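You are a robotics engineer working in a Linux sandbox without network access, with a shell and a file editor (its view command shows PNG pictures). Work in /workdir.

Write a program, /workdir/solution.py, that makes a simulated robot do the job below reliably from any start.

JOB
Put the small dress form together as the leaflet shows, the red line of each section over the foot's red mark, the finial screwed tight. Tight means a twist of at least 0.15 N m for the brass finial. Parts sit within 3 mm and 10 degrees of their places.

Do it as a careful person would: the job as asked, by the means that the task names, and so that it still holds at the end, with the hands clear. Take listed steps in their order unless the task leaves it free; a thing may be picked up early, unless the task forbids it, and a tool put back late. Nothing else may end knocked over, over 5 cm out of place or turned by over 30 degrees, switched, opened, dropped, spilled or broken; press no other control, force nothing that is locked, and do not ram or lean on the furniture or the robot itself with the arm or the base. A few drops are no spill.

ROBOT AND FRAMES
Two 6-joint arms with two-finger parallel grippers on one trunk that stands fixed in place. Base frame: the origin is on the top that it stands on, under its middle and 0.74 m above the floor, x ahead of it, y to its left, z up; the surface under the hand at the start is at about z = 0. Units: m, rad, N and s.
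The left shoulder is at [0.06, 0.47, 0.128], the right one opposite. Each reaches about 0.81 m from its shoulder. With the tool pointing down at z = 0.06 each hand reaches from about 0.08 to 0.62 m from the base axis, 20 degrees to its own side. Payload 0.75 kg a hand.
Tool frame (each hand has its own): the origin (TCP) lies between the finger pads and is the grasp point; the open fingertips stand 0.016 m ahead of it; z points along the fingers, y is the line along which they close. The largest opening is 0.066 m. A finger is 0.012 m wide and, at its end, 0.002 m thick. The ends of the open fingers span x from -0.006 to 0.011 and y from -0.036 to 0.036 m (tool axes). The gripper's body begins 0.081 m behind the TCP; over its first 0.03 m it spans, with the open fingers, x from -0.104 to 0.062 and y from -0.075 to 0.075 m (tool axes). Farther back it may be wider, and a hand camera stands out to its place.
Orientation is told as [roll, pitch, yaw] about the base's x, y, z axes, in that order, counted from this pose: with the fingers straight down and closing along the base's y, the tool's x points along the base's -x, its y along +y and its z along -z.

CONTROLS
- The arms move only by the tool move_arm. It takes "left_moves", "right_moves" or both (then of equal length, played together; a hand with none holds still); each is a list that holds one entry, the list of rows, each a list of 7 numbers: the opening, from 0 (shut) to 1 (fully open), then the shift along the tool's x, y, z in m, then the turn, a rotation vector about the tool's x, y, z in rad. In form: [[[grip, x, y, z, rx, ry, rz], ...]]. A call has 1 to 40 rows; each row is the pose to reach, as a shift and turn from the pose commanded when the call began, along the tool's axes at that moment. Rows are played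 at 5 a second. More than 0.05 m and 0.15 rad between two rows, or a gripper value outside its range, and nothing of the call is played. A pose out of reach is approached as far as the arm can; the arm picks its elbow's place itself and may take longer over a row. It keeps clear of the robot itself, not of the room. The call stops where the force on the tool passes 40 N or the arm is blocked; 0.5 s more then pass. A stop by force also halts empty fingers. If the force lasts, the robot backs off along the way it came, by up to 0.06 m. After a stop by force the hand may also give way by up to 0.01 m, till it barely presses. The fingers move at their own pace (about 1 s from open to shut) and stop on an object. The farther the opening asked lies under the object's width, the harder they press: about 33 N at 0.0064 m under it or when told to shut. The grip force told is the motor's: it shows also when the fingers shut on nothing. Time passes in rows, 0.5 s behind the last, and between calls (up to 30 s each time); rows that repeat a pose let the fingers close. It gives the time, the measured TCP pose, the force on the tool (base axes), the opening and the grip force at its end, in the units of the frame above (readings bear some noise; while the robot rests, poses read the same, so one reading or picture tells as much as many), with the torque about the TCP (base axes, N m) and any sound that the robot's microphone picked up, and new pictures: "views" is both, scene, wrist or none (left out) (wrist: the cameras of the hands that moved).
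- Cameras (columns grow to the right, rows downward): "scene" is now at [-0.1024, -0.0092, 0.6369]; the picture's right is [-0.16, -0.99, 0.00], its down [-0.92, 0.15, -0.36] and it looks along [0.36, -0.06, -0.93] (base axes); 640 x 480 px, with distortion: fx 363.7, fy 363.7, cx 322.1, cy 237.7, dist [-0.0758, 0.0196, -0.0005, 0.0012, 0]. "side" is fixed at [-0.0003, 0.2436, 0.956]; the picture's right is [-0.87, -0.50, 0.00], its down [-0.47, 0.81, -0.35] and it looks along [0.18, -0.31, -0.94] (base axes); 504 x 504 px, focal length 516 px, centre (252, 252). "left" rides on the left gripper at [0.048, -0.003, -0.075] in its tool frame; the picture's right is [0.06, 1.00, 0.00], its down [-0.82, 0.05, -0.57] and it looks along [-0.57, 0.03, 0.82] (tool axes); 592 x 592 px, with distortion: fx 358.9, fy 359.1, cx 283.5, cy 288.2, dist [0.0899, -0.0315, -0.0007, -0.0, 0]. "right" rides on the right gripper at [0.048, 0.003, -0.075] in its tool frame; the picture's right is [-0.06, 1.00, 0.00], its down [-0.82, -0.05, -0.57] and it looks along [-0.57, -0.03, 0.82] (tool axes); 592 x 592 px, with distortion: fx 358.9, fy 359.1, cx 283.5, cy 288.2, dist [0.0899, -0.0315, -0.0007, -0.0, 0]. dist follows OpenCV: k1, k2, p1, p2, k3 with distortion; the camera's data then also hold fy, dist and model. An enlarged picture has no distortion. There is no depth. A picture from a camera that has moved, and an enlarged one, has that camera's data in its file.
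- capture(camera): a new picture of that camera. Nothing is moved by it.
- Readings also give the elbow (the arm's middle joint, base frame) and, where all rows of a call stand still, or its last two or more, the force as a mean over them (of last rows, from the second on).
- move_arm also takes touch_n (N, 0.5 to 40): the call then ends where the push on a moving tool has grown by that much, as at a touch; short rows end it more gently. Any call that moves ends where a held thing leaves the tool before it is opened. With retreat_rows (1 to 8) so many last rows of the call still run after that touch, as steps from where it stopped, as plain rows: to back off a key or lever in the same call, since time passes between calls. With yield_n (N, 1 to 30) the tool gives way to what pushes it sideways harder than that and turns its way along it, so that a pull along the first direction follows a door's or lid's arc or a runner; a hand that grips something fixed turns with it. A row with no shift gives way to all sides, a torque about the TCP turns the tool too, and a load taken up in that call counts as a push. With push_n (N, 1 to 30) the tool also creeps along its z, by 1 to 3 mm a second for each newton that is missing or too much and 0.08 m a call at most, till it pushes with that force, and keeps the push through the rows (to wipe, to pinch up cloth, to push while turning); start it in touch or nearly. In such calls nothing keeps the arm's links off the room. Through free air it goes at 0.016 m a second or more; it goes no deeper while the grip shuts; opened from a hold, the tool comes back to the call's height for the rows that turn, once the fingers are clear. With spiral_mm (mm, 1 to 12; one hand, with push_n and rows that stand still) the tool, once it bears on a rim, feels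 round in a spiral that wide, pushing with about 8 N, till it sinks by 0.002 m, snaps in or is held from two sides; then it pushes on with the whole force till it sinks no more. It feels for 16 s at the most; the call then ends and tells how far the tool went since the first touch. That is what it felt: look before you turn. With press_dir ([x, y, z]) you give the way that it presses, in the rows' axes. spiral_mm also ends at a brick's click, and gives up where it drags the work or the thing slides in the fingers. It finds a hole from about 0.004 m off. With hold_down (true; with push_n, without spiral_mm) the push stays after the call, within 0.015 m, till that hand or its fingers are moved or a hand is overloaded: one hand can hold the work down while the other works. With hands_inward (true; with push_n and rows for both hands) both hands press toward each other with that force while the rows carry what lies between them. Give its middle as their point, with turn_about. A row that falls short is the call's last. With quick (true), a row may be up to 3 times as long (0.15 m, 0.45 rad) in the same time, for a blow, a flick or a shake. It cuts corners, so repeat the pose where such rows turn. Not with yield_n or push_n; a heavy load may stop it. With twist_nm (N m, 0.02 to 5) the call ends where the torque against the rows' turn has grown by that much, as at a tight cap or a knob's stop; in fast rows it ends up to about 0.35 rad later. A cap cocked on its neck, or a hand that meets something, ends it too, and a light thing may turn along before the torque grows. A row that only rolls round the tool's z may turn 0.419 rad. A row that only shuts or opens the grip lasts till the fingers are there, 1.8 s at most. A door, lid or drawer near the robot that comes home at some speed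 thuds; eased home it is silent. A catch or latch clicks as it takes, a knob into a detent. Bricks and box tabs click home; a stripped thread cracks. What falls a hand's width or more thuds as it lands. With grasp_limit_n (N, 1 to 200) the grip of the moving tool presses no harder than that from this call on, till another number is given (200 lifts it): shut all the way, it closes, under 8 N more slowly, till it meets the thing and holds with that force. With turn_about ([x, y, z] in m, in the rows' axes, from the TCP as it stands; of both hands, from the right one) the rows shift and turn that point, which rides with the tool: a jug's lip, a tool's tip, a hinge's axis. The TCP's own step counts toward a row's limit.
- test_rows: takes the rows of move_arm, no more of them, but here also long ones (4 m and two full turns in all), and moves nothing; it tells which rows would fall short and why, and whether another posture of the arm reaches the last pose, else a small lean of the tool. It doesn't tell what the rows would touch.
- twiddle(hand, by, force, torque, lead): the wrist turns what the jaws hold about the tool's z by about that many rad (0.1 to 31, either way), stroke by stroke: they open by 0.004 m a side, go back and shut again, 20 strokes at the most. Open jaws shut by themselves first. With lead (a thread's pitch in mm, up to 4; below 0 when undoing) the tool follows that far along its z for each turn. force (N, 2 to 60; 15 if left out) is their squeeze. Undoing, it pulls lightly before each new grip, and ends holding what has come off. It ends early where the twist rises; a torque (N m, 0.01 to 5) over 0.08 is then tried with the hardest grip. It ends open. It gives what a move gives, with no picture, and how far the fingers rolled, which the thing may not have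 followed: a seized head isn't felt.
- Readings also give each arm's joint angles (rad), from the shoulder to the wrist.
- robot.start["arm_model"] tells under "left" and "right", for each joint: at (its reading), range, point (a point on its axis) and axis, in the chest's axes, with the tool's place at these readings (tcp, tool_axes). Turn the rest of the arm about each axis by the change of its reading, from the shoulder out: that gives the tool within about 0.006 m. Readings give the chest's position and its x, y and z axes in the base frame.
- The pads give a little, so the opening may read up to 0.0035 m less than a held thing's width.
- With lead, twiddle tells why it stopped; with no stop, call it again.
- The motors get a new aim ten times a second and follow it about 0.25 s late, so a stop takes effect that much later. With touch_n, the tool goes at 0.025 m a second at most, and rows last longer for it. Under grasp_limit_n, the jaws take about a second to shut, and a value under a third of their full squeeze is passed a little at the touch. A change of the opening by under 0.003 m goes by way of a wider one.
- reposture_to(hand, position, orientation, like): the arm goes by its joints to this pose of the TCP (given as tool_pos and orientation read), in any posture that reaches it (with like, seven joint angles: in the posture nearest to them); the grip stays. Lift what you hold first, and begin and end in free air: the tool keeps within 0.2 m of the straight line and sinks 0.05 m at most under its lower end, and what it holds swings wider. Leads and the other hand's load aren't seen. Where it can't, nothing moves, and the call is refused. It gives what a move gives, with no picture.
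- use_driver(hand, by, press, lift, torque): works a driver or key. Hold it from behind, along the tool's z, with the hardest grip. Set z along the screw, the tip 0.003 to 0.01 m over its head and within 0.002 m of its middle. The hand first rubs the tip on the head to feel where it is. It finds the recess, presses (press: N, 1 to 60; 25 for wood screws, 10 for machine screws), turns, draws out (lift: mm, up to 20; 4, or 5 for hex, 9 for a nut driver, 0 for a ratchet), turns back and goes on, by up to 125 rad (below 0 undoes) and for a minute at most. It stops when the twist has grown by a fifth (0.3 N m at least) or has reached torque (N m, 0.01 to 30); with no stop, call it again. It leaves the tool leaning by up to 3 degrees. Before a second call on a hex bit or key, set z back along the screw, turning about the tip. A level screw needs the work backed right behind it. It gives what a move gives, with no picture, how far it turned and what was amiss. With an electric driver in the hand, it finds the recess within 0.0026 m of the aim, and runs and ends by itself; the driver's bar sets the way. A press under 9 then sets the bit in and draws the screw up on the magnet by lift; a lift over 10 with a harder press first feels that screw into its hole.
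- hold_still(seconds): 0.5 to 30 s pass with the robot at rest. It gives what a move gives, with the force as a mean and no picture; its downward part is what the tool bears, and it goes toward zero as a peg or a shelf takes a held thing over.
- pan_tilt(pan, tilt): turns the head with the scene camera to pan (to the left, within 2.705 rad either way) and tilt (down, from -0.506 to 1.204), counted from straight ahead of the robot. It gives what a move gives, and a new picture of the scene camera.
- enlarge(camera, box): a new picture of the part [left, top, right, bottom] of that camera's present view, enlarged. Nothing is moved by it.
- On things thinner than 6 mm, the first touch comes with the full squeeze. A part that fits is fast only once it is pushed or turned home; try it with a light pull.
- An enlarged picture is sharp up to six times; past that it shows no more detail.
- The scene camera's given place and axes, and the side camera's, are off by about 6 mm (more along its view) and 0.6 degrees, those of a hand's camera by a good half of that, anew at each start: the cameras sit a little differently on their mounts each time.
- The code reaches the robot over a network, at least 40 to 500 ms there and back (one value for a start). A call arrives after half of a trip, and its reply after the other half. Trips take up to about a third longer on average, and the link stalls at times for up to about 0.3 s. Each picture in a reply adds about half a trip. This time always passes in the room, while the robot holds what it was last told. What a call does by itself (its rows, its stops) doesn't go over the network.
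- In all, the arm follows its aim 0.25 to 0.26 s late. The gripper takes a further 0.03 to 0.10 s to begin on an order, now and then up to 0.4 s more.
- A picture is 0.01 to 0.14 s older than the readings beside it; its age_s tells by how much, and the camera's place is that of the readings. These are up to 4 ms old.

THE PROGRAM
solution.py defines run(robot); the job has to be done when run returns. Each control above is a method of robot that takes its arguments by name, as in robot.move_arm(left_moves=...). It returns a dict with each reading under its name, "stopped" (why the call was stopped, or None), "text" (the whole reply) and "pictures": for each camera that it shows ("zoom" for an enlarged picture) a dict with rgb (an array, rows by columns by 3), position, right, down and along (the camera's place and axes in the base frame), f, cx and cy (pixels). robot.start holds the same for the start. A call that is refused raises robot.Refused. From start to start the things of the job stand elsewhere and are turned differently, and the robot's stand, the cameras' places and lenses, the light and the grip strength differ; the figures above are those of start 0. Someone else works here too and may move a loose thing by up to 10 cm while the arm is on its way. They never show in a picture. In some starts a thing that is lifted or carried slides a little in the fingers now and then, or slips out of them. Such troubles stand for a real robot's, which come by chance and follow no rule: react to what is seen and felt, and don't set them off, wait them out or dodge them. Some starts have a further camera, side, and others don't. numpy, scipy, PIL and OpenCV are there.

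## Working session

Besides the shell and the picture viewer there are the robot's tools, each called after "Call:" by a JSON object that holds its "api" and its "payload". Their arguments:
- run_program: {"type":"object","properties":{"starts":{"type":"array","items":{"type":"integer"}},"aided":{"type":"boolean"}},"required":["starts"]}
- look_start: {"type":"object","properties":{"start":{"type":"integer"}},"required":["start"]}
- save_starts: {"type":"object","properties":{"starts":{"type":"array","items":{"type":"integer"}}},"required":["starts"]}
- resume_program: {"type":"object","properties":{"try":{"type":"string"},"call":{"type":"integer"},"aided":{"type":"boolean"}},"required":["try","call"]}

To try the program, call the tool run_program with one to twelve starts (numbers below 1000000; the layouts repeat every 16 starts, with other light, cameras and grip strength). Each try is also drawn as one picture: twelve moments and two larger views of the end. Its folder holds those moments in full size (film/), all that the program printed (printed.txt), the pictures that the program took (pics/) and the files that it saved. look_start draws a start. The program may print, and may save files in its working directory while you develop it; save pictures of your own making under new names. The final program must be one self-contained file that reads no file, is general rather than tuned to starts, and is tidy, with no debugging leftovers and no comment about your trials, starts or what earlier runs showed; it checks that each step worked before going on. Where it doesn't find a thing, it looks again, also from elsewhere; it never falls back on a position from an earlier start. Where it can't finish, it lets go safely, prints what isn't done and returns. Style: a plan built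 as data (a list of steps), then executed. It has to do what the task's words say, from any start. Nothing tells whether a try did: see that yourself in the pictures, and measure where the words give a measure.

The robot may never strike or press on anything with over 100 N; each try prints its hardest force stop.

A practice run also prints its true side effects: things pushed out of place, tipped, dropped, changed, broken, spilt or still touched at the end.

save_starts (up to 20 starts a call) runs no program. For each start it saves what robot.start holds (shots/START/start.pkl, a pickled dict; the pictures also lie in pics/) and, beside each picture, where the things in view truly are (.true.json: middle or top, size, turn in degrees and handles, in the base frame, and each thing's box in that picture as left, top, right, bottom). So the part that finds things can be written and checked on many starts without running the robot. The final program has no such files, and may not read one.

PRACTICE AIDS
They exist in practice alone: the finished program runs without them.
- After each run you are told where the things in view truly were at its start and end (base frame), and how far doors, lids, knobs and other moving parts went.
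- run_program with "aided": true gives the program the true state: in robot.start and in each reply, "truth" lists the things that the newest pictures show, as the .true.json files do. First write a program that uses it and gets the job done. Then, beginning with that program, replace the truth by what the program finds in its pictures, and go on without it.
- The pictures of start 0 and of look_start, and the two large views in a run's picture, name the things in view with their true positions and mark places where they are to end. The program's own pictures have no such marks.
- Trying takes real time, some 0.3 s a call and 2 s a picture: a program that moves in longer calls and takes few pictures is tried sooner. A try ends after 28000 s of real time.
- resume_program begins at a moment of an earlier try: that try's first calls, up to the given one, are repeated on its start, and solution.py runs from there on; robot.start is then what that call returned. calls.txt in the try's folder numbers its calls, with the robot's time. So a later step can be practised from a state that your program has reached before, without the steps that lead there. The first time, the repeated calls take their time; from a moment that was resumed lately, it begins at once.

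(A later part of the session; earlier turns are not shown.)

```bash
cd /workdir && cat src/a_head.py src/b_shapes.py
```

```text
"""Assembles the small dress form as its leaflet shows."""
import itertools
from dataclasses import dataclass

import cv2
import numpy as np
from scipy.interpolate import PchipInterpolator
from scipy.spatial.transform import Rotation

MM = 0.001
DEG = np.pi / 180
UP = np.array([0.0, 0.0, 1.0])


# ---------------------------------------------------------------- geometry

def turn(vector):
    return cv2.Rodrigues(np.asarray(vector, float))[0]


def turn_of(R):
    return Rotation.from_matrix(R).as_rotvec()


def about_y(angle):
    c, s = np.cos(angle), np.sin(angle)
    return np.array([[c, 0, s], [0, 1, 0], [-s, 0, c]])


def about_z(angle):
    c, s = np.cos(angle), np.sin(angle)
    return np.array([[c, -s, 0], [s, c, 0], [0, 0, 1]])


def pose(R=None, p=(0, 0, 0)):
    T = np.eye(4)
    if R is not None:
        T[:3, :3] = R
    T[:3, 3] = p
    return T


def inverse(T):
    return pose(T[:3, :3].T, -T[:3, :3].T @ T[:3, 3])


def apply(T, points):
    return np.asarray(points) @ T[:3, :3].T + T[:3, 3]


def shifted(T, shift):
    return pose(T[:3, :3], T[:3, 3] + shift)


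def nudged(T, twist):
    """T after a shift and a turn about its own origin, both in base axes."""
    return pose(turn(twist[3:]) @ T[:3, :3], T[:3, 3] + twist[:3])


def twist_between(A, B):
    return np.r_[B[:3, 3] - A[:3, 3], turn_of(B[:3, :3] @ A[:3, :3].T)]


def norm(v):
    return np.linalg.norm(v, axis=-1)


def unit(v):
    v = np.asarray(v, float)
    return v / np.maximum(norm(v), 1e-12)[..., None]


def wrap(angle, period=2 * np.pi):
    return (angle + period / 2) % period - period / 2


def heading(v):
    return np.arctan2(v[1], v[0])


def level(angle):
    return np.array([np.cos(angle), np.sin(angle), 0.0])


def angle_between(a, b):
    return np.arccos(np.clip(unit(a) @ unit(b), -1, 1))


def swing(a, b):
    """The smallest rotation that takes direction a to direction b."""
    return turn(unit(np.cross(a, b)) * angle_between(a, b))


# ---------------------------------------------------------------- shapes

class Lathe:
    """A round or oval solid. Rings in mm: z, half width, then half depths to the front (-y) and the back."""

    def __init__(self, rings, sharp=(), power=2.0):
        rings = np.array([(list(r) + [r[1]] * 2)[:4] for r in rings], float) * MM
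        breaks = sorted({0, len(rings) - 1, *sharp})
        self.power, self.skins, profile = power, [], []
        angles = np.linspace(0, 2 * np.pi, 96, endpoint=False)
        for first, last in zip(breaks, breaks[1:]):
            part = rings[first:last + 1]
            along = np.r_[0, np.cumsum(norm(np.diff(part[:, :2], axis=0)))]
            dense = PchipInterpolator(along, part)(np.linspace(0, along[-1], int(along[-1] / MM) + 3))
            points = self.surface(dense, angles)
            around = np.roll(points, -1, 1) - np.roll(points, 1, 1)
            self.skins.append((points, unit(np.cross(around, np.gradient(points, axis=0))), unit(around)))
            profile.append(dense)
        self.profile = np.vstack(profile)
        below = [np.tile(-UP, (len(angles), 1))] + [skin[1][-1] for skin in self.skins]
        above = [skin[1][0] for skin in self.skins] + [np.tile(UP, (len(angles), 1))]
        rims = [(skin[0][0], skin[2][0]) for skin in self.skins] + [(self.skins[-1][0][-1], self.skins[-1][2][-1])]
        self.edges = np.vstack([np.stack([*rim, a, b], 1) for rim, a, b in zip(rims, below, above)])
        wide = self.profile.max(0)
        self.box = np.array([[-wide[1], -wide[2], rings[0, 0]], [wide[1], wide[3], rings[-1, 0]]])

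    def surface(self, rings, angles):
        c, s = np.cos(angles), np.sin(angles)
        scale = (abs(c) ** self.power + abs(s) ** self.power) ** (-1 / self.power)
        x, y = rings[:, 1:2] * c * scale, np.where(s < 0, rings[:, 2:3], rings[:, 3:4]) * s * scale
        return np.stack([x, y, rings[:, :1] + 0 * x], -1)

    def depth(self, X):
        """About how deep points lie inside; negative outside."""
        x, y, z = np.moveaxis(X, -1, 0)
        wide, front, back = (np.interp(z, self.profile[:, 0], self.profile[:, k]) for k in (1, 2, 3))
        deep = np.where(y < 0, front, back)
        radius = (abs(x / wide) ** self.power + abs(y / deep) ** self.power) ** (1 / self.power)
        return np.minimum((1 - radius) * deep, np.minimum(z - self.box[0, 2], self.box[1, 2] - z))

    def outline(self, eye):
        """Points where the smooth sides turn away from the eye, and the outline's direction there."""
        found = []
        for points, normals, _ in self.skins:
            facing = np.sum(normals * (eye - points), -1)
            for axis in (0, 1):
                beside = np.roll(facing, -1, axis)
                cross = facing * beside < 0
                if axis == 0:
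                    cross[-1] = False
                t = (facing[cross] / (facing[cross] - beside[cross]))[:, None]
                X, N = (a[cross] * (1 - t) + np.roll(a, -1, axis)[cross] * t for a in (points, normals))
                found.append(np.stack([X, unit(np.cross(N, eye - X)), N, N], 1))
        return np.vstack(found)


class Prism:
    """A solid of rectangular rings in mm: z and a half width, or z, x0, x1, y0, y1."""

    def __init__(self, rings, hollow=False):
        self.rings = np.array([r if len(r) == 5 else (r[0], -r[1], r[1], -r[1], r[1]) for r in rings], float) * MM
        corners = np.array([[(x0, y0, z), (x1, y0, z), (x1, y1, z), (x0, y1, z)] for z, x0, x1, y0, y1 in self.rings])
        around = np.roll(corners, -1, 1) - corners
        sides = unit(np.cross(around[:-1], np.diff(corners, axis=0))) * (-1 if hollow else 1)
        faces = np.concatenate([np.tile(-UP, (1, 4, 1)), sides, np.tile(UP, (1, 4, 1))])
        lines = [(corners[i, k], around[i, k], faces[i, k], faces[i + 1, k])
                 for i in range(len(corners)) for k in range(4)]
        if not hollow:
            lines += [(corners[i, k], corners[i + 1, k] - corners[i, k], sides[i, k - 1], sides[i, k])
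                      for i in range(len(sides)) for k in range(4)]
        self.edges = np.array([(start + run * (j + 0.5) / n, unit(run), a, b) for start, run, a, b in lines
                               for n in [int(np.clip(norm(run) / MM, 1, 150))] for j in range(n)])
        self.box = np.array([corners.min((0, 1)), corners.max((0, 1))])

    def side_depth(self, X):
        x, y, z = np.moveaxis(X, -1, 0)
        x0, x1, y0, y1 = (np.interp(z, self.rings[:, 0], self.rings[:, k]) for k in (1, 2, 3, 4))
        return np.minimum(np.minimum(x - x0, x1 - x), np.minimum(y - y0, y1 - y))

    def depth(self, X):
        return np.minimum(self.side_depth(X), np.minimum(X[..., 2] - self.box[0, 2], self.box[1, 2] - X[..., 2]))

    def outline(self, eye):
        return np.zeros((0, 4, 3))


class Shape:
    """Solids with perhaps a square hole along z and a red line down the front of the first solid."""

    def __init__(self, solids, hole=None, red=0.0):
        self.solids, self.hole, self.red = solids, hole, np.zeros((0, 4, 3))
        edges = [s.edges for s in solids] + ([hole.edges] if hole else [])
        if red:
            angles = -np.pi / 2 + np.array([-red, 0, red])
            band = solids[0].surface(solids[0].profile, angles)
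            run = unit(np.gradient(band, axis=0))
            normal = unit(np.cross([1, 0, 0], run[:, 1]))
            left, self.red, right = (np.stack([band[:, k], run[:, k], normal, normal], 1) for k in range(3))
            edges += [left, right]
        self.edges = np.vstack(edges)
        self.box = np.array([np.min([s.box[0] for s in solids], 0), np.max([s.box[1] for s in solids], 0)])
        self.middle = self.box.mean(0)
        self.corners = np.array(list(itertools.product(*self.box.T)))
        self.height = self.box[1, 2]

    def facing(self, eye):
        """The edges and outlines that face the eye: rows of point, direction and the normals of both faces."""
        toward = unit(eye - self.edges[:, 0])
        front = np.sum(self.edges[:, 2:] * toward[:, None], -1).max(1) > 0.05
        return np.vstack([self.edges[front]] + [s.outline(eye) for s in self.solids])

    def hides(self, X, eye, margin):
        """Which of the points lie behind this shape, grown by the margin, as seen from the eye."""
        hidden = np.zeros(len(X), bool)
        ray = eye - X + 1e-9
        steps = np.linspace(0.1, 1, 18) ** 2
        for solid in self.solids:
            ends = (solid.box + [[-margin], [margin]] - X[:, None]) / ray[:, None]
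            near, far = np.maximum(ends.min(1).max(1), 0), np.minimum(ends.max(1).min(1), 1)
            rows = np.flatnonzero((far > near) & ~hidden)
            if len(rows):
                P = X[rows, None] + ray[rows, None] * (near[rows, None] + (far - near)[rows, None] * steps)[..., None]
                depth = solid.depth(P)
                if self.hole:
                    depth = np.minimum(depth, -self.hole.side_depth(P))
                hidden[rows] = depth.max(1) > -margin
        return hidden
```

```bash
cd /workdir && cat src/d_fit.py
```

```text
# ---------------------------------------------------------------- fitting shapes to pictures

class Posed:
    """A pose with what is believed of it beforehand: its spread along and about the base axes."""

    def __init__(self, T, shift=0.0, tilt=0.0):
        self.T = T.copy()
        self.believe(shift, tilt)

    def believe(self, shift, tilt):
        self.prior = self.T.copy()
        spread = np.r_[np.broadcast_to(shift, 3), np.broadcast_to(tilt, 3)]
        self.free = bool(spread.any())
        self.weight = np.diag(1 / np.maximum(spread, 1e-6) ** 2)
        return self


class Body(Posed):
    def __init__(self, shape, T, shift=0.0, tilt=0.0, margin=0.3 * MM):
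        super().__init__(T, shift, tilt)
        self.shape, self.margin = shape, margin

    @property
    def middle(self):
        return apply(self.T, self.shape.middle)


def told_pose(picture):
    u, _, vt = np.linalg.svd(np.array([picture["right"], picture["down"], picture["along"]]).T)
    return pose(u @ vt, picture["position"])


class View:
    """A picture without distortion, taken from a posed camera."""

    def __init__(self, picture, camera):
        self.camera, self.f = camera, picture["f"]
        self.centre = np.array([picture["cx"], picture["cy"]]) - 0.5
        self.rgb = np.ascontiguousarray(picture["rgb"])
        if "dist" in picture:
            lens = np.array([[self.f, 0, self.centre[0]], [0, picture["fy"], self.centre[1]], [0, 0, 1]])
            pinhole = np.array([[self.f, 0, self.centre[0]], [0, self.f, self.centre[1]], [0, 0, 1]])
            maps = cv2.initUndistortRectifyMap(lens, np.array(picture["dist"]), None, pinhole,
                                               self.rgb.shape[1::-1], cv2.CV_32FC1)
            self.rgb = cv2.remap(self.rgb, *maps, cv2.INTER_CUBIC, borderMode=cv2.BORDER_REPLICATE)
        self.size = np.array(self.rgb.shape[1::-1])
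        r, g, b = np.moveaxis(np.log(cv2.GaussianBlur(self.rgb.astype(np.float32), (0, 0), 0.7) + 25), -1, 0)
        self.tones = np.dstack([(r + g + b) / 3, (r - g) * 1.5, (g - b) * 1.2])
        self.grain = 1.5 * np.median(norm(np.diff(self.tones[::4], axis=1))) + 0.002
        self.lines = {}

    @property
    def eye(self):
        return self.camera.T[:3, 3]

    def project(self, X):
        Y = apply(inverse(self.camera.T), X)
        return self.f * Y[..., :2] / np.maximum(Y[..., 2:], 1e-3) + self.centre

    def ray(self, pixel):
        flat = (np.asarray(pixel) - self.centre) / self.f
        return unit(np.concatenate([flat, np.ones_like(flat[..., :1])], -1) @ self.camera.T[:3, :3].T)

    def at_height(self, pixel, z):
        ray = self.ray(pixel)
        return self.eye + ray * (z - self.eye[2]) / ray[..., 2:]

    def inside(self, pixels, border=3):
        return np.all((pixels > border) & (pixels < self.size - 1 - border), -1)

    def sample(self, image, pixels):
        at = pixels.astype(np.float32).reshape(len(pixels), -1, 2)
        values = cv2.remap(image, at, None, cv2.INTER_LINEAR, borderMode=cv2.BORDER_REPLICATE)
        return values.reshape(pixels.shape[:-1] + image.shape[2:])

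    def unhidden(self, X, body, others):
        clear = np.ones(len(X), bool)
        for other in [body] + [o for o in others if o is not body]:
            local = inverse(other.T)
            margin = -0.12 * MM if other is body else other.margin
            clear[clear] = ~other.shape.hides(apply(local, X[clear]), apply(local, self.eye), margin)
        return clear

    def trace(self, body, others=(), spacing=5):
        """Points and directions, in the body's frame, of its edges that this picture should show."""
        rows = body.shape.facing(apply(inverse(body.T), self.eye))
        X = apply(body.T, rows[:, 0])
        pixels = self.project(X)
        along = self.project(X + rows[:, 1] @ body.T[:3, :3].T * MM) - pixels
        shown = np.flatnonzero(self.inside(pixels) & (norm(along) * norm(X - self.eye) > 0.15 * self.f * MM))
        shown = shown[self.unhidden(X[shown], body, others)]
        cells = np.c_[pixels[shown] // spacing, np.arctan2(*along[shown].T) % np.pi // (np.pi / 3)]
        return rows[shown[np.unique(cells, axis=0, return_index=True)[1]], :2]

    def lay(self, body, trace):
        """The traced points in the base frame and in the picture, and their normals in the picture."""
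        X = apply(body.T, trace[:, 0])
        pixels = self.project(X)
        along = unit(self.project(X + trace[:, 1] @ body.T[:3, :3].T * 1e-4) - pixels)
        return X, pixels, along[:, ::-1] * [1, -1]

    def edges_across(self, pixels, normals, reach):
        """The offsets and the clearness of the edges that cross each normal."""
        steps = np.arange(-reach - 2, reach + 3)
        aside = normals[:, ::-1] * [1, -1]
        places = pixels[:, None] + normals[:, None] * steps[:, None]
        strips = np.array([self.sample(self.tones, places + k * aside[:, None]) for k in (-2, 0, 2)])
        across = norm(np.gradient(strips.mean(0), axis=1))
        lengthwise = norm(strips[2] - strips[0]) / 4
        before, here, after = across[:, :-2], across[:, 1:-1], across[:, 2:]
        peak = (here > before) & (here >= after) & (here > 2 * lengthwise[:, 1:-1]) & self.inside(places[:, 1:-1], 1)
        offsets = steps[1:-1] + 0.5 * (before - after) / np.minimum(before - 2 * here + after, -1e-9)
        strength = np.maximum(here - self.grain, 0)
        return np.where(peak, offsets, 0), peak * strength / (strength + 2.5 * self.grain)

    def line_maps(self, cell):
        """For eight directions, how clearly an edge of it passes through or beside each cell of the picture."""
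        if cell not in self.lines:
            gx, gy = (cv2.Sobel(self.tones, cv2.CV_32F, *k, scale=1 / 8) for k in ((1, 0), (0, 1)))
            double = np.sum(gx * gx - gy * gy, -1) + 2j * np.sum(gx * gy, -1)
            strength = np.maximum(np.sqrt(abs(double)) - 1.5 * self.grain, 0)
            strength, angle = strength / (strength + 3 * self.grain), np.angle(double)
            square = np.ones((cell, cell), np.uint8)
            maps = [cv2.dilate((strength * np.clip(3 * np.cos(angle - k * np.pi / 4) - 1.8, 0, 1)).astype(np.float32),
                               square)[cell // 2::cell, cell // 2::cell] for k in range(8)]
            self.lines[cell] = np.array([cv2.GaussianBlur(m, (0, 0), 0.6) for m in maps])
        return self.lines[cell]

    def best_shift(self, pixels, normals, reach, cell=3):
        """The shift in the picture, up to the reach, that lays the most points on edges, and its score."""
        maps = self.line_maps(cell)
        n = max(1, int(reach / cell))
        keep = slice(None, None, len(pixels) // 250 + 1)
        kinds = np.round(np.arctan2(normals[keep, 1], normals[keep, 0]) * 8 / np.pi).astype(int) % 8
        spots = np.clip((pixels[keep] + 0.5) // cell, 0, np.array(maps.shape[:0:-1]) - 1).astype(int)
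        padded = np.pad(maps, ((0, 0), (n, n), (n, n)))
        score = sum(padded[k, y:y + 2 * n + 1, x:x + 2 * n + 1] for k, (x, y) in zip(kinds, spots)) / len(spots)
        gy, gx = np.mgrid[-n:n + 1, -n:n + 1]
        best = np.argmax(score * (1 - 0.1 * (gx ** 2 + gy ** 2) / n ** 2))
        return np.array([gx.flat[best], gy.flat[best]]) * float(cell), score.flat[best]


def nearest_edges(offsets, clearness, spread):
    """For each point the likeliest edge's offset, and how much to trust it."""
    likely = clearness * np.exp(-0.5 * (offsets / spread) ** 2)
    best = likely.argmax(1)[:, None]
    trust = np.take_along_axis(likely, best, 1)[:, 0]
    return np.take_along_axis(offsets, best, 1)[:, 0], trust * trust / (likely.sum(1) + 0.05)


def edge_terms(view, body, trace, spread):
    """Misses of the traced points, their weights, and how they change with the body's and the camera's twist."""
    X, pixels, normals = view.lay(body, trace)
    misses, trust = nearest_edges(*view.edges_across(pixels, normals, int(2.5 * spread) + 1), spread)
    R = view.camera.T[:3, :3]
    Y = (X - view.eye) @ R
    slope = np.c_[normals, -np.sum(normals * Y[:, :2], 1) / Y[:, 2]] * view.f / Y[:, 2:] @ R.T
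    by_body = np.c_[slope, np.cross(X - body.T[:3, 3], slope)]
    by_camera = -np.c_[slope, np.cross(X - view.eye, slope)]
    noise = 0.4 + 0.15 * spread ** 2 + (0.15 * MM * view.f / Y[:, 2]) ** 2
    return misses, trust / noise * min(1, 60 / len(X)), by_body, by_camera


def fit(views, bodies, others=(), spreads=(8, 5, 3, 2, 1.3, 1.3)):
    """Moves the free bodies and cameras till the bodies' edges lie on those of the pictures.

    Leaves each free pose its covariance, and each body the share of its edges found in each view.
    """
    free = [p for p in dict.fromkeys([*bodies, *(v.camera for v in views)]) if p.free]
    slots = {p: slice(6 * k, 6 * k + 6) for k, p in enumerate(free)}
    everything = [*bodies, *others]
    for round_, spread in enumerate(spreads):
        if round_ % 2 == 0:
            traces = {(v, b): t for v in views for b in bodies for t in [v.trace(b, everything)] if len(t) > 5}
        for _ in range(2):
            H, g = np.zeros((6 * len(free), 6 * len(free))), np.zeros(6 * len(free))
            for p, slot in slots.items():
                H[slot, slot] += p.weight
                g[slot] += p.weight @ twist_between(p.T, p.prior)
            for (view, body), trace in traces.items():
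                misses, weights, by_body, by_camera = edge_terms(view, body, trace, spread)
                J = np.zeros((len(misses), len(g)))
                for p, columns in ((body, by_body), (view.camera, by_camera)):
                    if p in slots:
                        J[:, slots[p]] = columns
                H += J.T * weights @ J
                g += J.T * weights @ misses
            covariance = np.linalg.inv(H)
            for p, slot in slots.items():
                p.T = nudged(p.T, (covariance @ g)[slot])
                p.covariance = covariance[slot, slot]
    for body in bodies:
        body.found = [found_share(v, body, traces[v, body]) if (v, body) in traces else (0.0, 0) for v in views]


def found_share(view, body, trace):
    """The share of the traced points that lie on an edge, and their number."""
    _, pixels, normals = view.lay(body, trace)
    offsets, clearness = view.edges_across(pixels, normals, 3)
    slack = 0.8 + 0.2 * MM * view.f / norm(body.middle - view.eye)
    return float(np.mean(np.minimum(2 * clearness * (abs(offsets) < slack), 1).max(1))), len(trace)


def slide_onto(view, bodies, reach, others=(), moved=None):
    """Slides the bodies across the view (or turns its camera) to where their edges fit best; gives the score."""
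    laid = [view.lay(b, t) for b in bodies for t in [view.trace(b, [*bodies, *others])] if len(t) > 5]
    if not laid:
        return 0.0
    X, pixels, normals = (np.vstack(column) for column in zip(*laid))
    middle = X.mean(0)
    distance = norm(middle - view.eye)
    scale = view.f / distance
    shift, score = view.best_shift(pixels, normals, reach * scale, int(np.clip(round(scale * 0.9 * MM), 2, 6)))
    ray = view.ray(view.project(middle) + shift)
    if moved is view.camera:
        moved.T[:3, :3] = swing(ray, middle - view.eye) @ moved.T[:3, :3]
    else:
        for body in bodies:
            body.T = shifted(body.T, view.eye + ray * distance - middle)
    return score
```

```bash
cd /workdir && cat exp/base.py exp/shapes0.py exp/cal3.py exp/cal4.py
```

```text
import numpy as np, pickle, time
from scipy.spatial.transform import Rotation as Rot
def rv(v): return Rot.from_rotvec(v).as_matrix()
def logR(R): return Rot.from_matrix(R).as_rotvec()
def Rz(a): return rv([0,0,a])
def Ry(a): return rv([0,a,0])
def Rx(a): return rv([a,0,0])
def pose(R,p):
    T=np.eye(4); T[:3,:3]=R; T[:3,3]=p; return T
def inv(T): return pose(T[:3,:3].T,-T[:3,:3].T@T[:3,3])
DOWN=np.diag([-1.,1,-1])
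def from_rpy(o): return Rot.from_euler('xyz',o).as_matrix()@DOWN
def to_rpy(R): return Rot.from_matrix(R@DOWN).as_euler('xyz')
L1=np.hypot(.3,.06); A1=np.arctan2(.06,.3); L2=.3; L3=.1998
LIM=np.array([[-3.054,3.054],[-1.815,1.2217],[.035,3.106],[-3.054,3.054],[-1.8326,2.199],[-3.054,3.054]])
SG={'left':-1,'right':1}
def sh(h): return np.array([.06,-.47*SG[h],.128])
def fk(h,q,all=False):
    s=SG[h]; R0=Rz(s*q[0]); e=sh(h)+R0@Ry(q[1]+A1)@[0,0,L1]
    R2=R0@Ry(q[1]+q[2]); w=e+R2@[0,0,L2]
    R=R2@Rz(s*q[3])@Ry(q[4])@Rz(s*q[5])
    T=pose(R,w+R[:,2]*L3)
    return (T,e,w) if all else T
def wrap(a): return (a+np.pi)%(2*np.pi)-np.pi
def iks(h,T):
    s=SG[h]; w=T[:3,3]-T[:3,2]*L3-sh(h); d=np.linalg.norm(w)
    if d>L1+L2-1e-3: return []
    az=np.arctan2(w[1],w[0]); el=np.arctan2(np.hypot(w[0],w[1]),w[2])
    a=np.arccos((L1**2+d*d-L2**2)/(2*L1*d)); b=np.pi-np.arccos((L1**2+L2**2-d*d)/(2*L1*L2))
    q1=el-a-A1; q2=b+A1
    M=(Rz(az)@Ry(q1+q2)).T@T[:3,:3]
    q4=np.arccos(np.clip(M[2,2],-1,1)); q3=np.arctan2(M[1,2],M[0,2]); q5=np.arctan2(M[2,1],-M[2,0])
    out=[np.array([s*az,q1,q2,s*q3,q4,s*q5]),np.array([s*az,q1,q2,s*wrap(q3+np.pi),-q4,s*wrap(q5+np.pi)])]
    return [q for q in out if np.all(q>LIM[:,0]) and np.all(q<LIM[:,1])]
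def ik(h,T,near):
    c=iks(h,T)
    return min(c,key=lambda q:np.abs(q-near).sum()) if c else None
def tool(az,tilt,cam_up=False):
    """tool tilted from straight down toward azimuth az"""
    return Rz(az)@Ry(-tilt)@DOWN@(Rz(np.pi) if cam_up else np.eye(3))
class Bot:
    def __init__(s,robot):
        s.r=robot; s.log=[]; s.last=robot.start; s.n=0
        s.cmd={h:s.T(h) for h in SG}; s.grip={h:1. for h in SG}
    def q(s,h): return np.delete(np.array(s.last[h+'_joint angles']),2)
    def T(s,h): return pose(from_rpy(s.last[h+'_orientation']),s.last[h+'_tool_pos'])
    def call(s,name,**k):
        r=getattr(s.r,name)(**k); s.n+=1
        if 'left_tool_pos' in r: s.last=r
        e={a:b for a,b in r.items() if a!='pictures'}
        e['pics']={c:{a:b for a,b in p.items() if a!='rgb'} for c,p in r.get('pictures',{}).items()}
        e.update(n=s.n,call=name,args=k,cmd={h:T.copy() for h,T in s.cmd.items()},T={h:s.T(h) for h in SG},q={h:s.q(h) for h in SG})
        s.log.append(e)
        if r.get('stopped'): print(s.n,name,'stopped',r['stopped'])
        return r
    def save(s): pickle.dump(s.log,open('log.pkl','wb'))
    def repo(s,h,T,like=None):
        k={} if like is None else dict(like=[float(x) for x in np.insert(like,2,0)])
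        old=s.cmd[h]; s.cmd[h]=T.copy()
        try: return s.call('reposture_to',hand=h,position=T[:3,3].tolist(),orientation=to_rpy(T[:3,:3]).tolist(),**k)
        except s.r.Refused as e:
            s.cmd[h]=old; print('refused',e)
    def play(s,h,Ts,grip=None,**k):
        if grip is not None: s.grip[h]=grip
        for i in range(0,len(Ts),40):
            rows=[]
            for T in Ts[i:i+40]:
                D=inv(s.cmd[h])@T; rows.append([s.grip[h],*map(float,D[:3,3]),*map(float,logR(D[:3,:3]))])
            s.cmd[h]=Ts[i:i+40][-1].copy()
            r=s.call('move_arm',**{h+'_moves':[rows]},**k)
        return r
    def line(s,h,T,step=.03,ang=.12,hold=0,**k):
        A=s.cmd[h]; d=T[:3,3]-A[:3,3]; w=logR(A[:3,:3].T@T[:3,:3])
        n=max(1,int(np.ceil(max(np.linalg.norm(d)/step,np.linalg.norm(w)/ang))))
        return s.play(h,[pose(A[:3,:3]@rv(w*i/n),A[:3,3]+d*i/n) for i in range(1,n+1)]+[T]*hold,**k)
    def joint(s,h,q1,hold=0,**k):
        q0=ik(h,s.cmd[h],s.q(h)); n=1
        while True:
            Ts=[fk(h,q0+(q1-q0)*i/n) for i in range(n+1)]
            if all(np.linalg.norm(a[:3,3]-b[:3,3])<.04 and np.linalg.norm(logR(a[:3,:3].T@b[:3,:3]))<.14 for a,b in zip(Ts,Ts[1:])) and np.abs(q1-q0).max()/n<.2: break
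            n+=1
        return s.play(h,Ts[1:]+Ts[-1:]*hold,**k)
np.set_printoptions(precision=4,suppress=True,linewidth=200)
def through(h,w=6.3,c=1.3): return Prism([(0,w+c),(c,w),(h-c,w),(h,w+c)],True)
P0=dict(
 foot=dict(rings=[(0,58),(6,58),(10,54),(16,36),(22,21),(26,17),(40,17)],sharp=(1,2,5),red=.1),
 column=dict(rings=[(0,16),(4,16),(6,11.5),(12,13.6),(18,14.5),(24,13.6),(30,11.5),(32,16),(36,16)],sharp=(1,2,6,7)),
 hip=dict(rings=[(0,42,26,27),(10,43,26.5,28.5),(20,42.5,26.5,28.5),(30,41,25.5,27),(40,38,24.5,25),(50,35,23,23)],red=.08,power=2.2),
 waist=dict(rings=[(0,35,23,23),(9,31.5,21,21),(19,30,20,20),(30,31,21.5,21),(42,33.5,25,23)],red=.08,power=2.2),
 bust=dict(rings=[(0,33.5,25,23),(10,36,28,24),(22,38,30,24),(34,39,28,24),(45,41,24,23),(53,44.5,20,20),(58,45,18,18),(63,38,16,16),(67,27,14.5,14.5),(71,17,13,13)],red=.08,power=2.2),
 neck=dict(rings=[(0,13.5,13,13),(10,12.8,12.3,12.3),(20,13,12.5,12.5)]),
 plate=dict(rings=[(0,15),(1,16),(8,16),(9,15)],sharp=(1,2)),
 finial=dict(rings=[(0,10),(3,10),(5.5,7.5),(9,11),(13,13.5),(17,13.3),(20,10.5),(23,6),(26,3.8),(30,2)],sharp=(1,2)),
)
def build(n,P):
    L=Lathe(P['rings'],P.get('sharp',()),P.get('power',2.)); h=P['rings'][-1][0]; w,c=P.get('hole',(6.3,1.3))
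    hole=None if n=='finial' else (Prism([(12,w),(h-c,w),(h,w+c)],True) if n=='foot' else through(h,w,c))
    return Shape([L],hole,P.get('red',0))
def build_pole(p):
    t,w,e,c0,c1,top,sh,sw,sr=p
    return Shape([Prism([(0,e),(t,w),(top,w),(sh,sw)]),Lathe([(c0,17),(c1,17)]),Lathe([(sh,sr),(272.3,sr)])])
POLE0=[2,6,4.5,25,28,259,263,3,2.5]
SB=Shape([Prism([(.3,-94.8,94.8,-134.8,134.8),(7.7,-94.8,94.8,-134.8,134.8)])])
PB=Shape([Prism([(.3,-84.8,84.8,-144.8,144.8),(7.7,-84.8,84.8,-144.8,144.8)])])
TN={'foot':'iron foot','pole':'square pole','column':'wooden column','hip':'hip section','waist':'waist section','bust':'bust section','neck':'neck piece','plate':'neck plate','finial':'brass finial','sb':'section board','pb':'pole board'}
def true_pose(n,t,shape):
    if n=='pole': R=about_z(t['yaw']*DEG)@turn([np.pi/2,0,0]); return pose(R,np.array(t['centre'])-R@[0,0,.1365])
    R=about_z(t['yaw']*DEG); p=np.array(t['centre'])-R@(shape.middle*[1,1,0]); p[2]=t['foot_top_z'][0]; return pose(R,p)
def draw(view,bodies,others=(),s=1,gamma=.7):
    im=(255*(view.rgb[:,:,::-1]/255.)**gamma).astype(np.uint8)
    if s!=1: im=cv2.resize(im,None,fx=s,fy=s,interpolation=cv2.INTER_CUBIC)
    for b in bodies:
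        t=view.trace(b,[*bodies,*others])
        if len(t):
            X,px,nr=view.lay(b,t); o,c=view.edges_across(px,nr,3); ok=((abs(o)<1.5)*c).max(1)>.2
            for p,k in zip(px,ok): cv2.circle(im,tuple(np.round(((p+.5)*s-.5)*8).astype(int).tolist()),6,(0,255,0) if k else (255,0,255),-1,cv2.LINE_AA,3)
    return im
import sys; sys.path.insert(0,'/workdir/exp')
from an import *
from scipy.optimize import least_squares
L=pickle.load(open('runs/005_start7/log.pkl','rb')); C=pickle.load(open('tmp/cams.pkl','rb'))
def frames(h,q):
    s=SG[h]; R0=Rz(s*q[0]); T,e,w=fk(h,q,True); R2=R0@Ry(q[1]+q[2]); R3=R2@Rz(s*q[3])
    ax=np.array([[0,0,s],R0[:,1],R0[:,1],s*R2[:,2],R3[:,1],s*T[:3,2]]); pt=np.array([sh(h),sh(h),e,w,w,w])
    return T,ax,pt,e,w
def gravity(h,q):
    T,ax,pt,e,w=frames(h,q)
    M=[(.8,sh(h)+(e-sh(h))*.65,1),(.32,e+(w-e)*.35,2),(.41,e+(w-e)*.8,3),(.12,w+T[:3,2]*.045,4),(.65,T[:3,3]+T[:3,:3]@[-.018,0,-.095],5)]
    return np.array([sum(ax[j]@np.cross(p-pt[j],[0,0,-9.81*m]) for m,p,k in M if k>=j) for j in range(6)])
for h in SG:
    data=[]
    for k,Tc in C.items():
        if k[0]==h:
            e=L[k[1]-1]; q=ik(h,e['T'][h],e['q'][h]); qc=ik(h,e['cmd'][h],q); told=camT(e['pics'][h]); qp=ik(h,L[k[1]-2]['cmd'][h],q)
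            data.append((q,qc,told,Tc,inv(e['T'][h])@told,qp))
    print(h)
    for q,qc,told,Tc,M,qp in data:
        qt=ik(h,Tc@inv(M),q)
        print(q.round(2),'true-read',np.degrees(qt-q).round(1),'read-cmd',np.degrees(q-qc).round(2),'g',gravity(h,q).round(2)[1:],''.join('+' if x>0 else '-' for x in qc-qp))
exec(open('exp/cal3.py').read().split('for h in SG:')[0])
for h in SG:
    data=[]
    for k,Tc in C.items():
        if k[0]==h:
            e=L[k[1]-1]; q=ik(h,e['T'][h],e['q'][h]); qc=ik(h,e['cmd'][h],q); told=camT(e['pics'][h]); qp=ik(h,L[k[1]-2]['cmd'][h],q)
            data.append((q,qc,told,Tc,inv(fk(h,q))@told,qp,gravity(h,q)))
    groups={'off':(6,.03),'cam':(6,[.004]*3+[.006]*3),'flex':(6,[.01,.01,.01,.05,.05,.05]),'back':(6,.01),'dir':(6,.01),'base':(6,[.005]*3+[.01]*3),'len':(3,.003),'sin':(12,.01),'scale':(6,.01),'tool':(6,[.005]*3+[.03]*3)}
    for use in (['off','cam'],['off','cam','flex'],['off','cam','flex','back'],['off','cam','flex','dir'],['off','cam','flex','base'],['off','cam','flex','sin'],['off','cam','flex','scale'],['off','cam','flex','tool'],['off','cam','flex','back','dir'],['off','cam','flex','back','dir','base','tool']):
        sig=np.concatenate([np.broadcast_to(groups[u][1],groups[u][0]) for u in use])
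        def un(x):
            p={u:np.zeros(groups[u][0]) for u in groups}; i=0
            for u in use: p[u]=x[i:i+groups[u][0]]; i+=groups[u][0]
            return p
        def res(x):
            p=un(x*sig); out=[]
            for q,qc,told,Tc,M,qp,g in data:
                qt=q+p['off']+p['flex']*g+p['back']*np.tanh(g/.05)+p['dir']*np.sign(q-qp)+p['sin'][:6]*np.sin(q)+p['sin'][6:]*np.cos(q)+p['scale']*q
                T=pose(np.eye(3),sh(h))@pose(rv(p['base'][3:]),p['base'][:3])@pose(np.eye(3),-sh(h))@fk(h,qt)@pose(rv(p['tool'][3:]),p['tool'][:3])@M@pose(rv(p['cam'][3:]),p['cam'][:3])
                out.append(np.r_[(T[:3,3]-Tc[:3,3])*1000,np.degrees(logR(T[:3,:3]@Tc[:3,:3].T))])
            return np.array(out)
        r=least_squares(lambda x:np.r_[(res(x)/[.5,.5,.5,.12,.12,.12]).ravel(),x],np.zeros(len(sig)),loss='soft_l1')
        print(h,use,'rms',np.sqrt((res(r.x)**2).mean(0)).round(2))
        if len(use) in(3,5):
            p=un(r.x*sig)
            for u in use: print('    ',u,(p[u]*([1000]*3+[57.3]*3 if u in('cam','base','tool') else 57.3)).round(2))
    e=np.array([np.degrees(d[0]-d[1]) for d in data]); G=np.array([d[6] for d in data]); S=np.array([np.sign(d[1]-d[5]) for d in data])
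    for j in range(6):
        A=np.c_[np.ones(len(e)),G[:,j],S[:,j]]; c=np.linalg.lstsq(A,e[:,j],rcond=1e-4)[0]; print('  servo',j,c.round(2),(A@c-e[:,j]).std().round(2))
```

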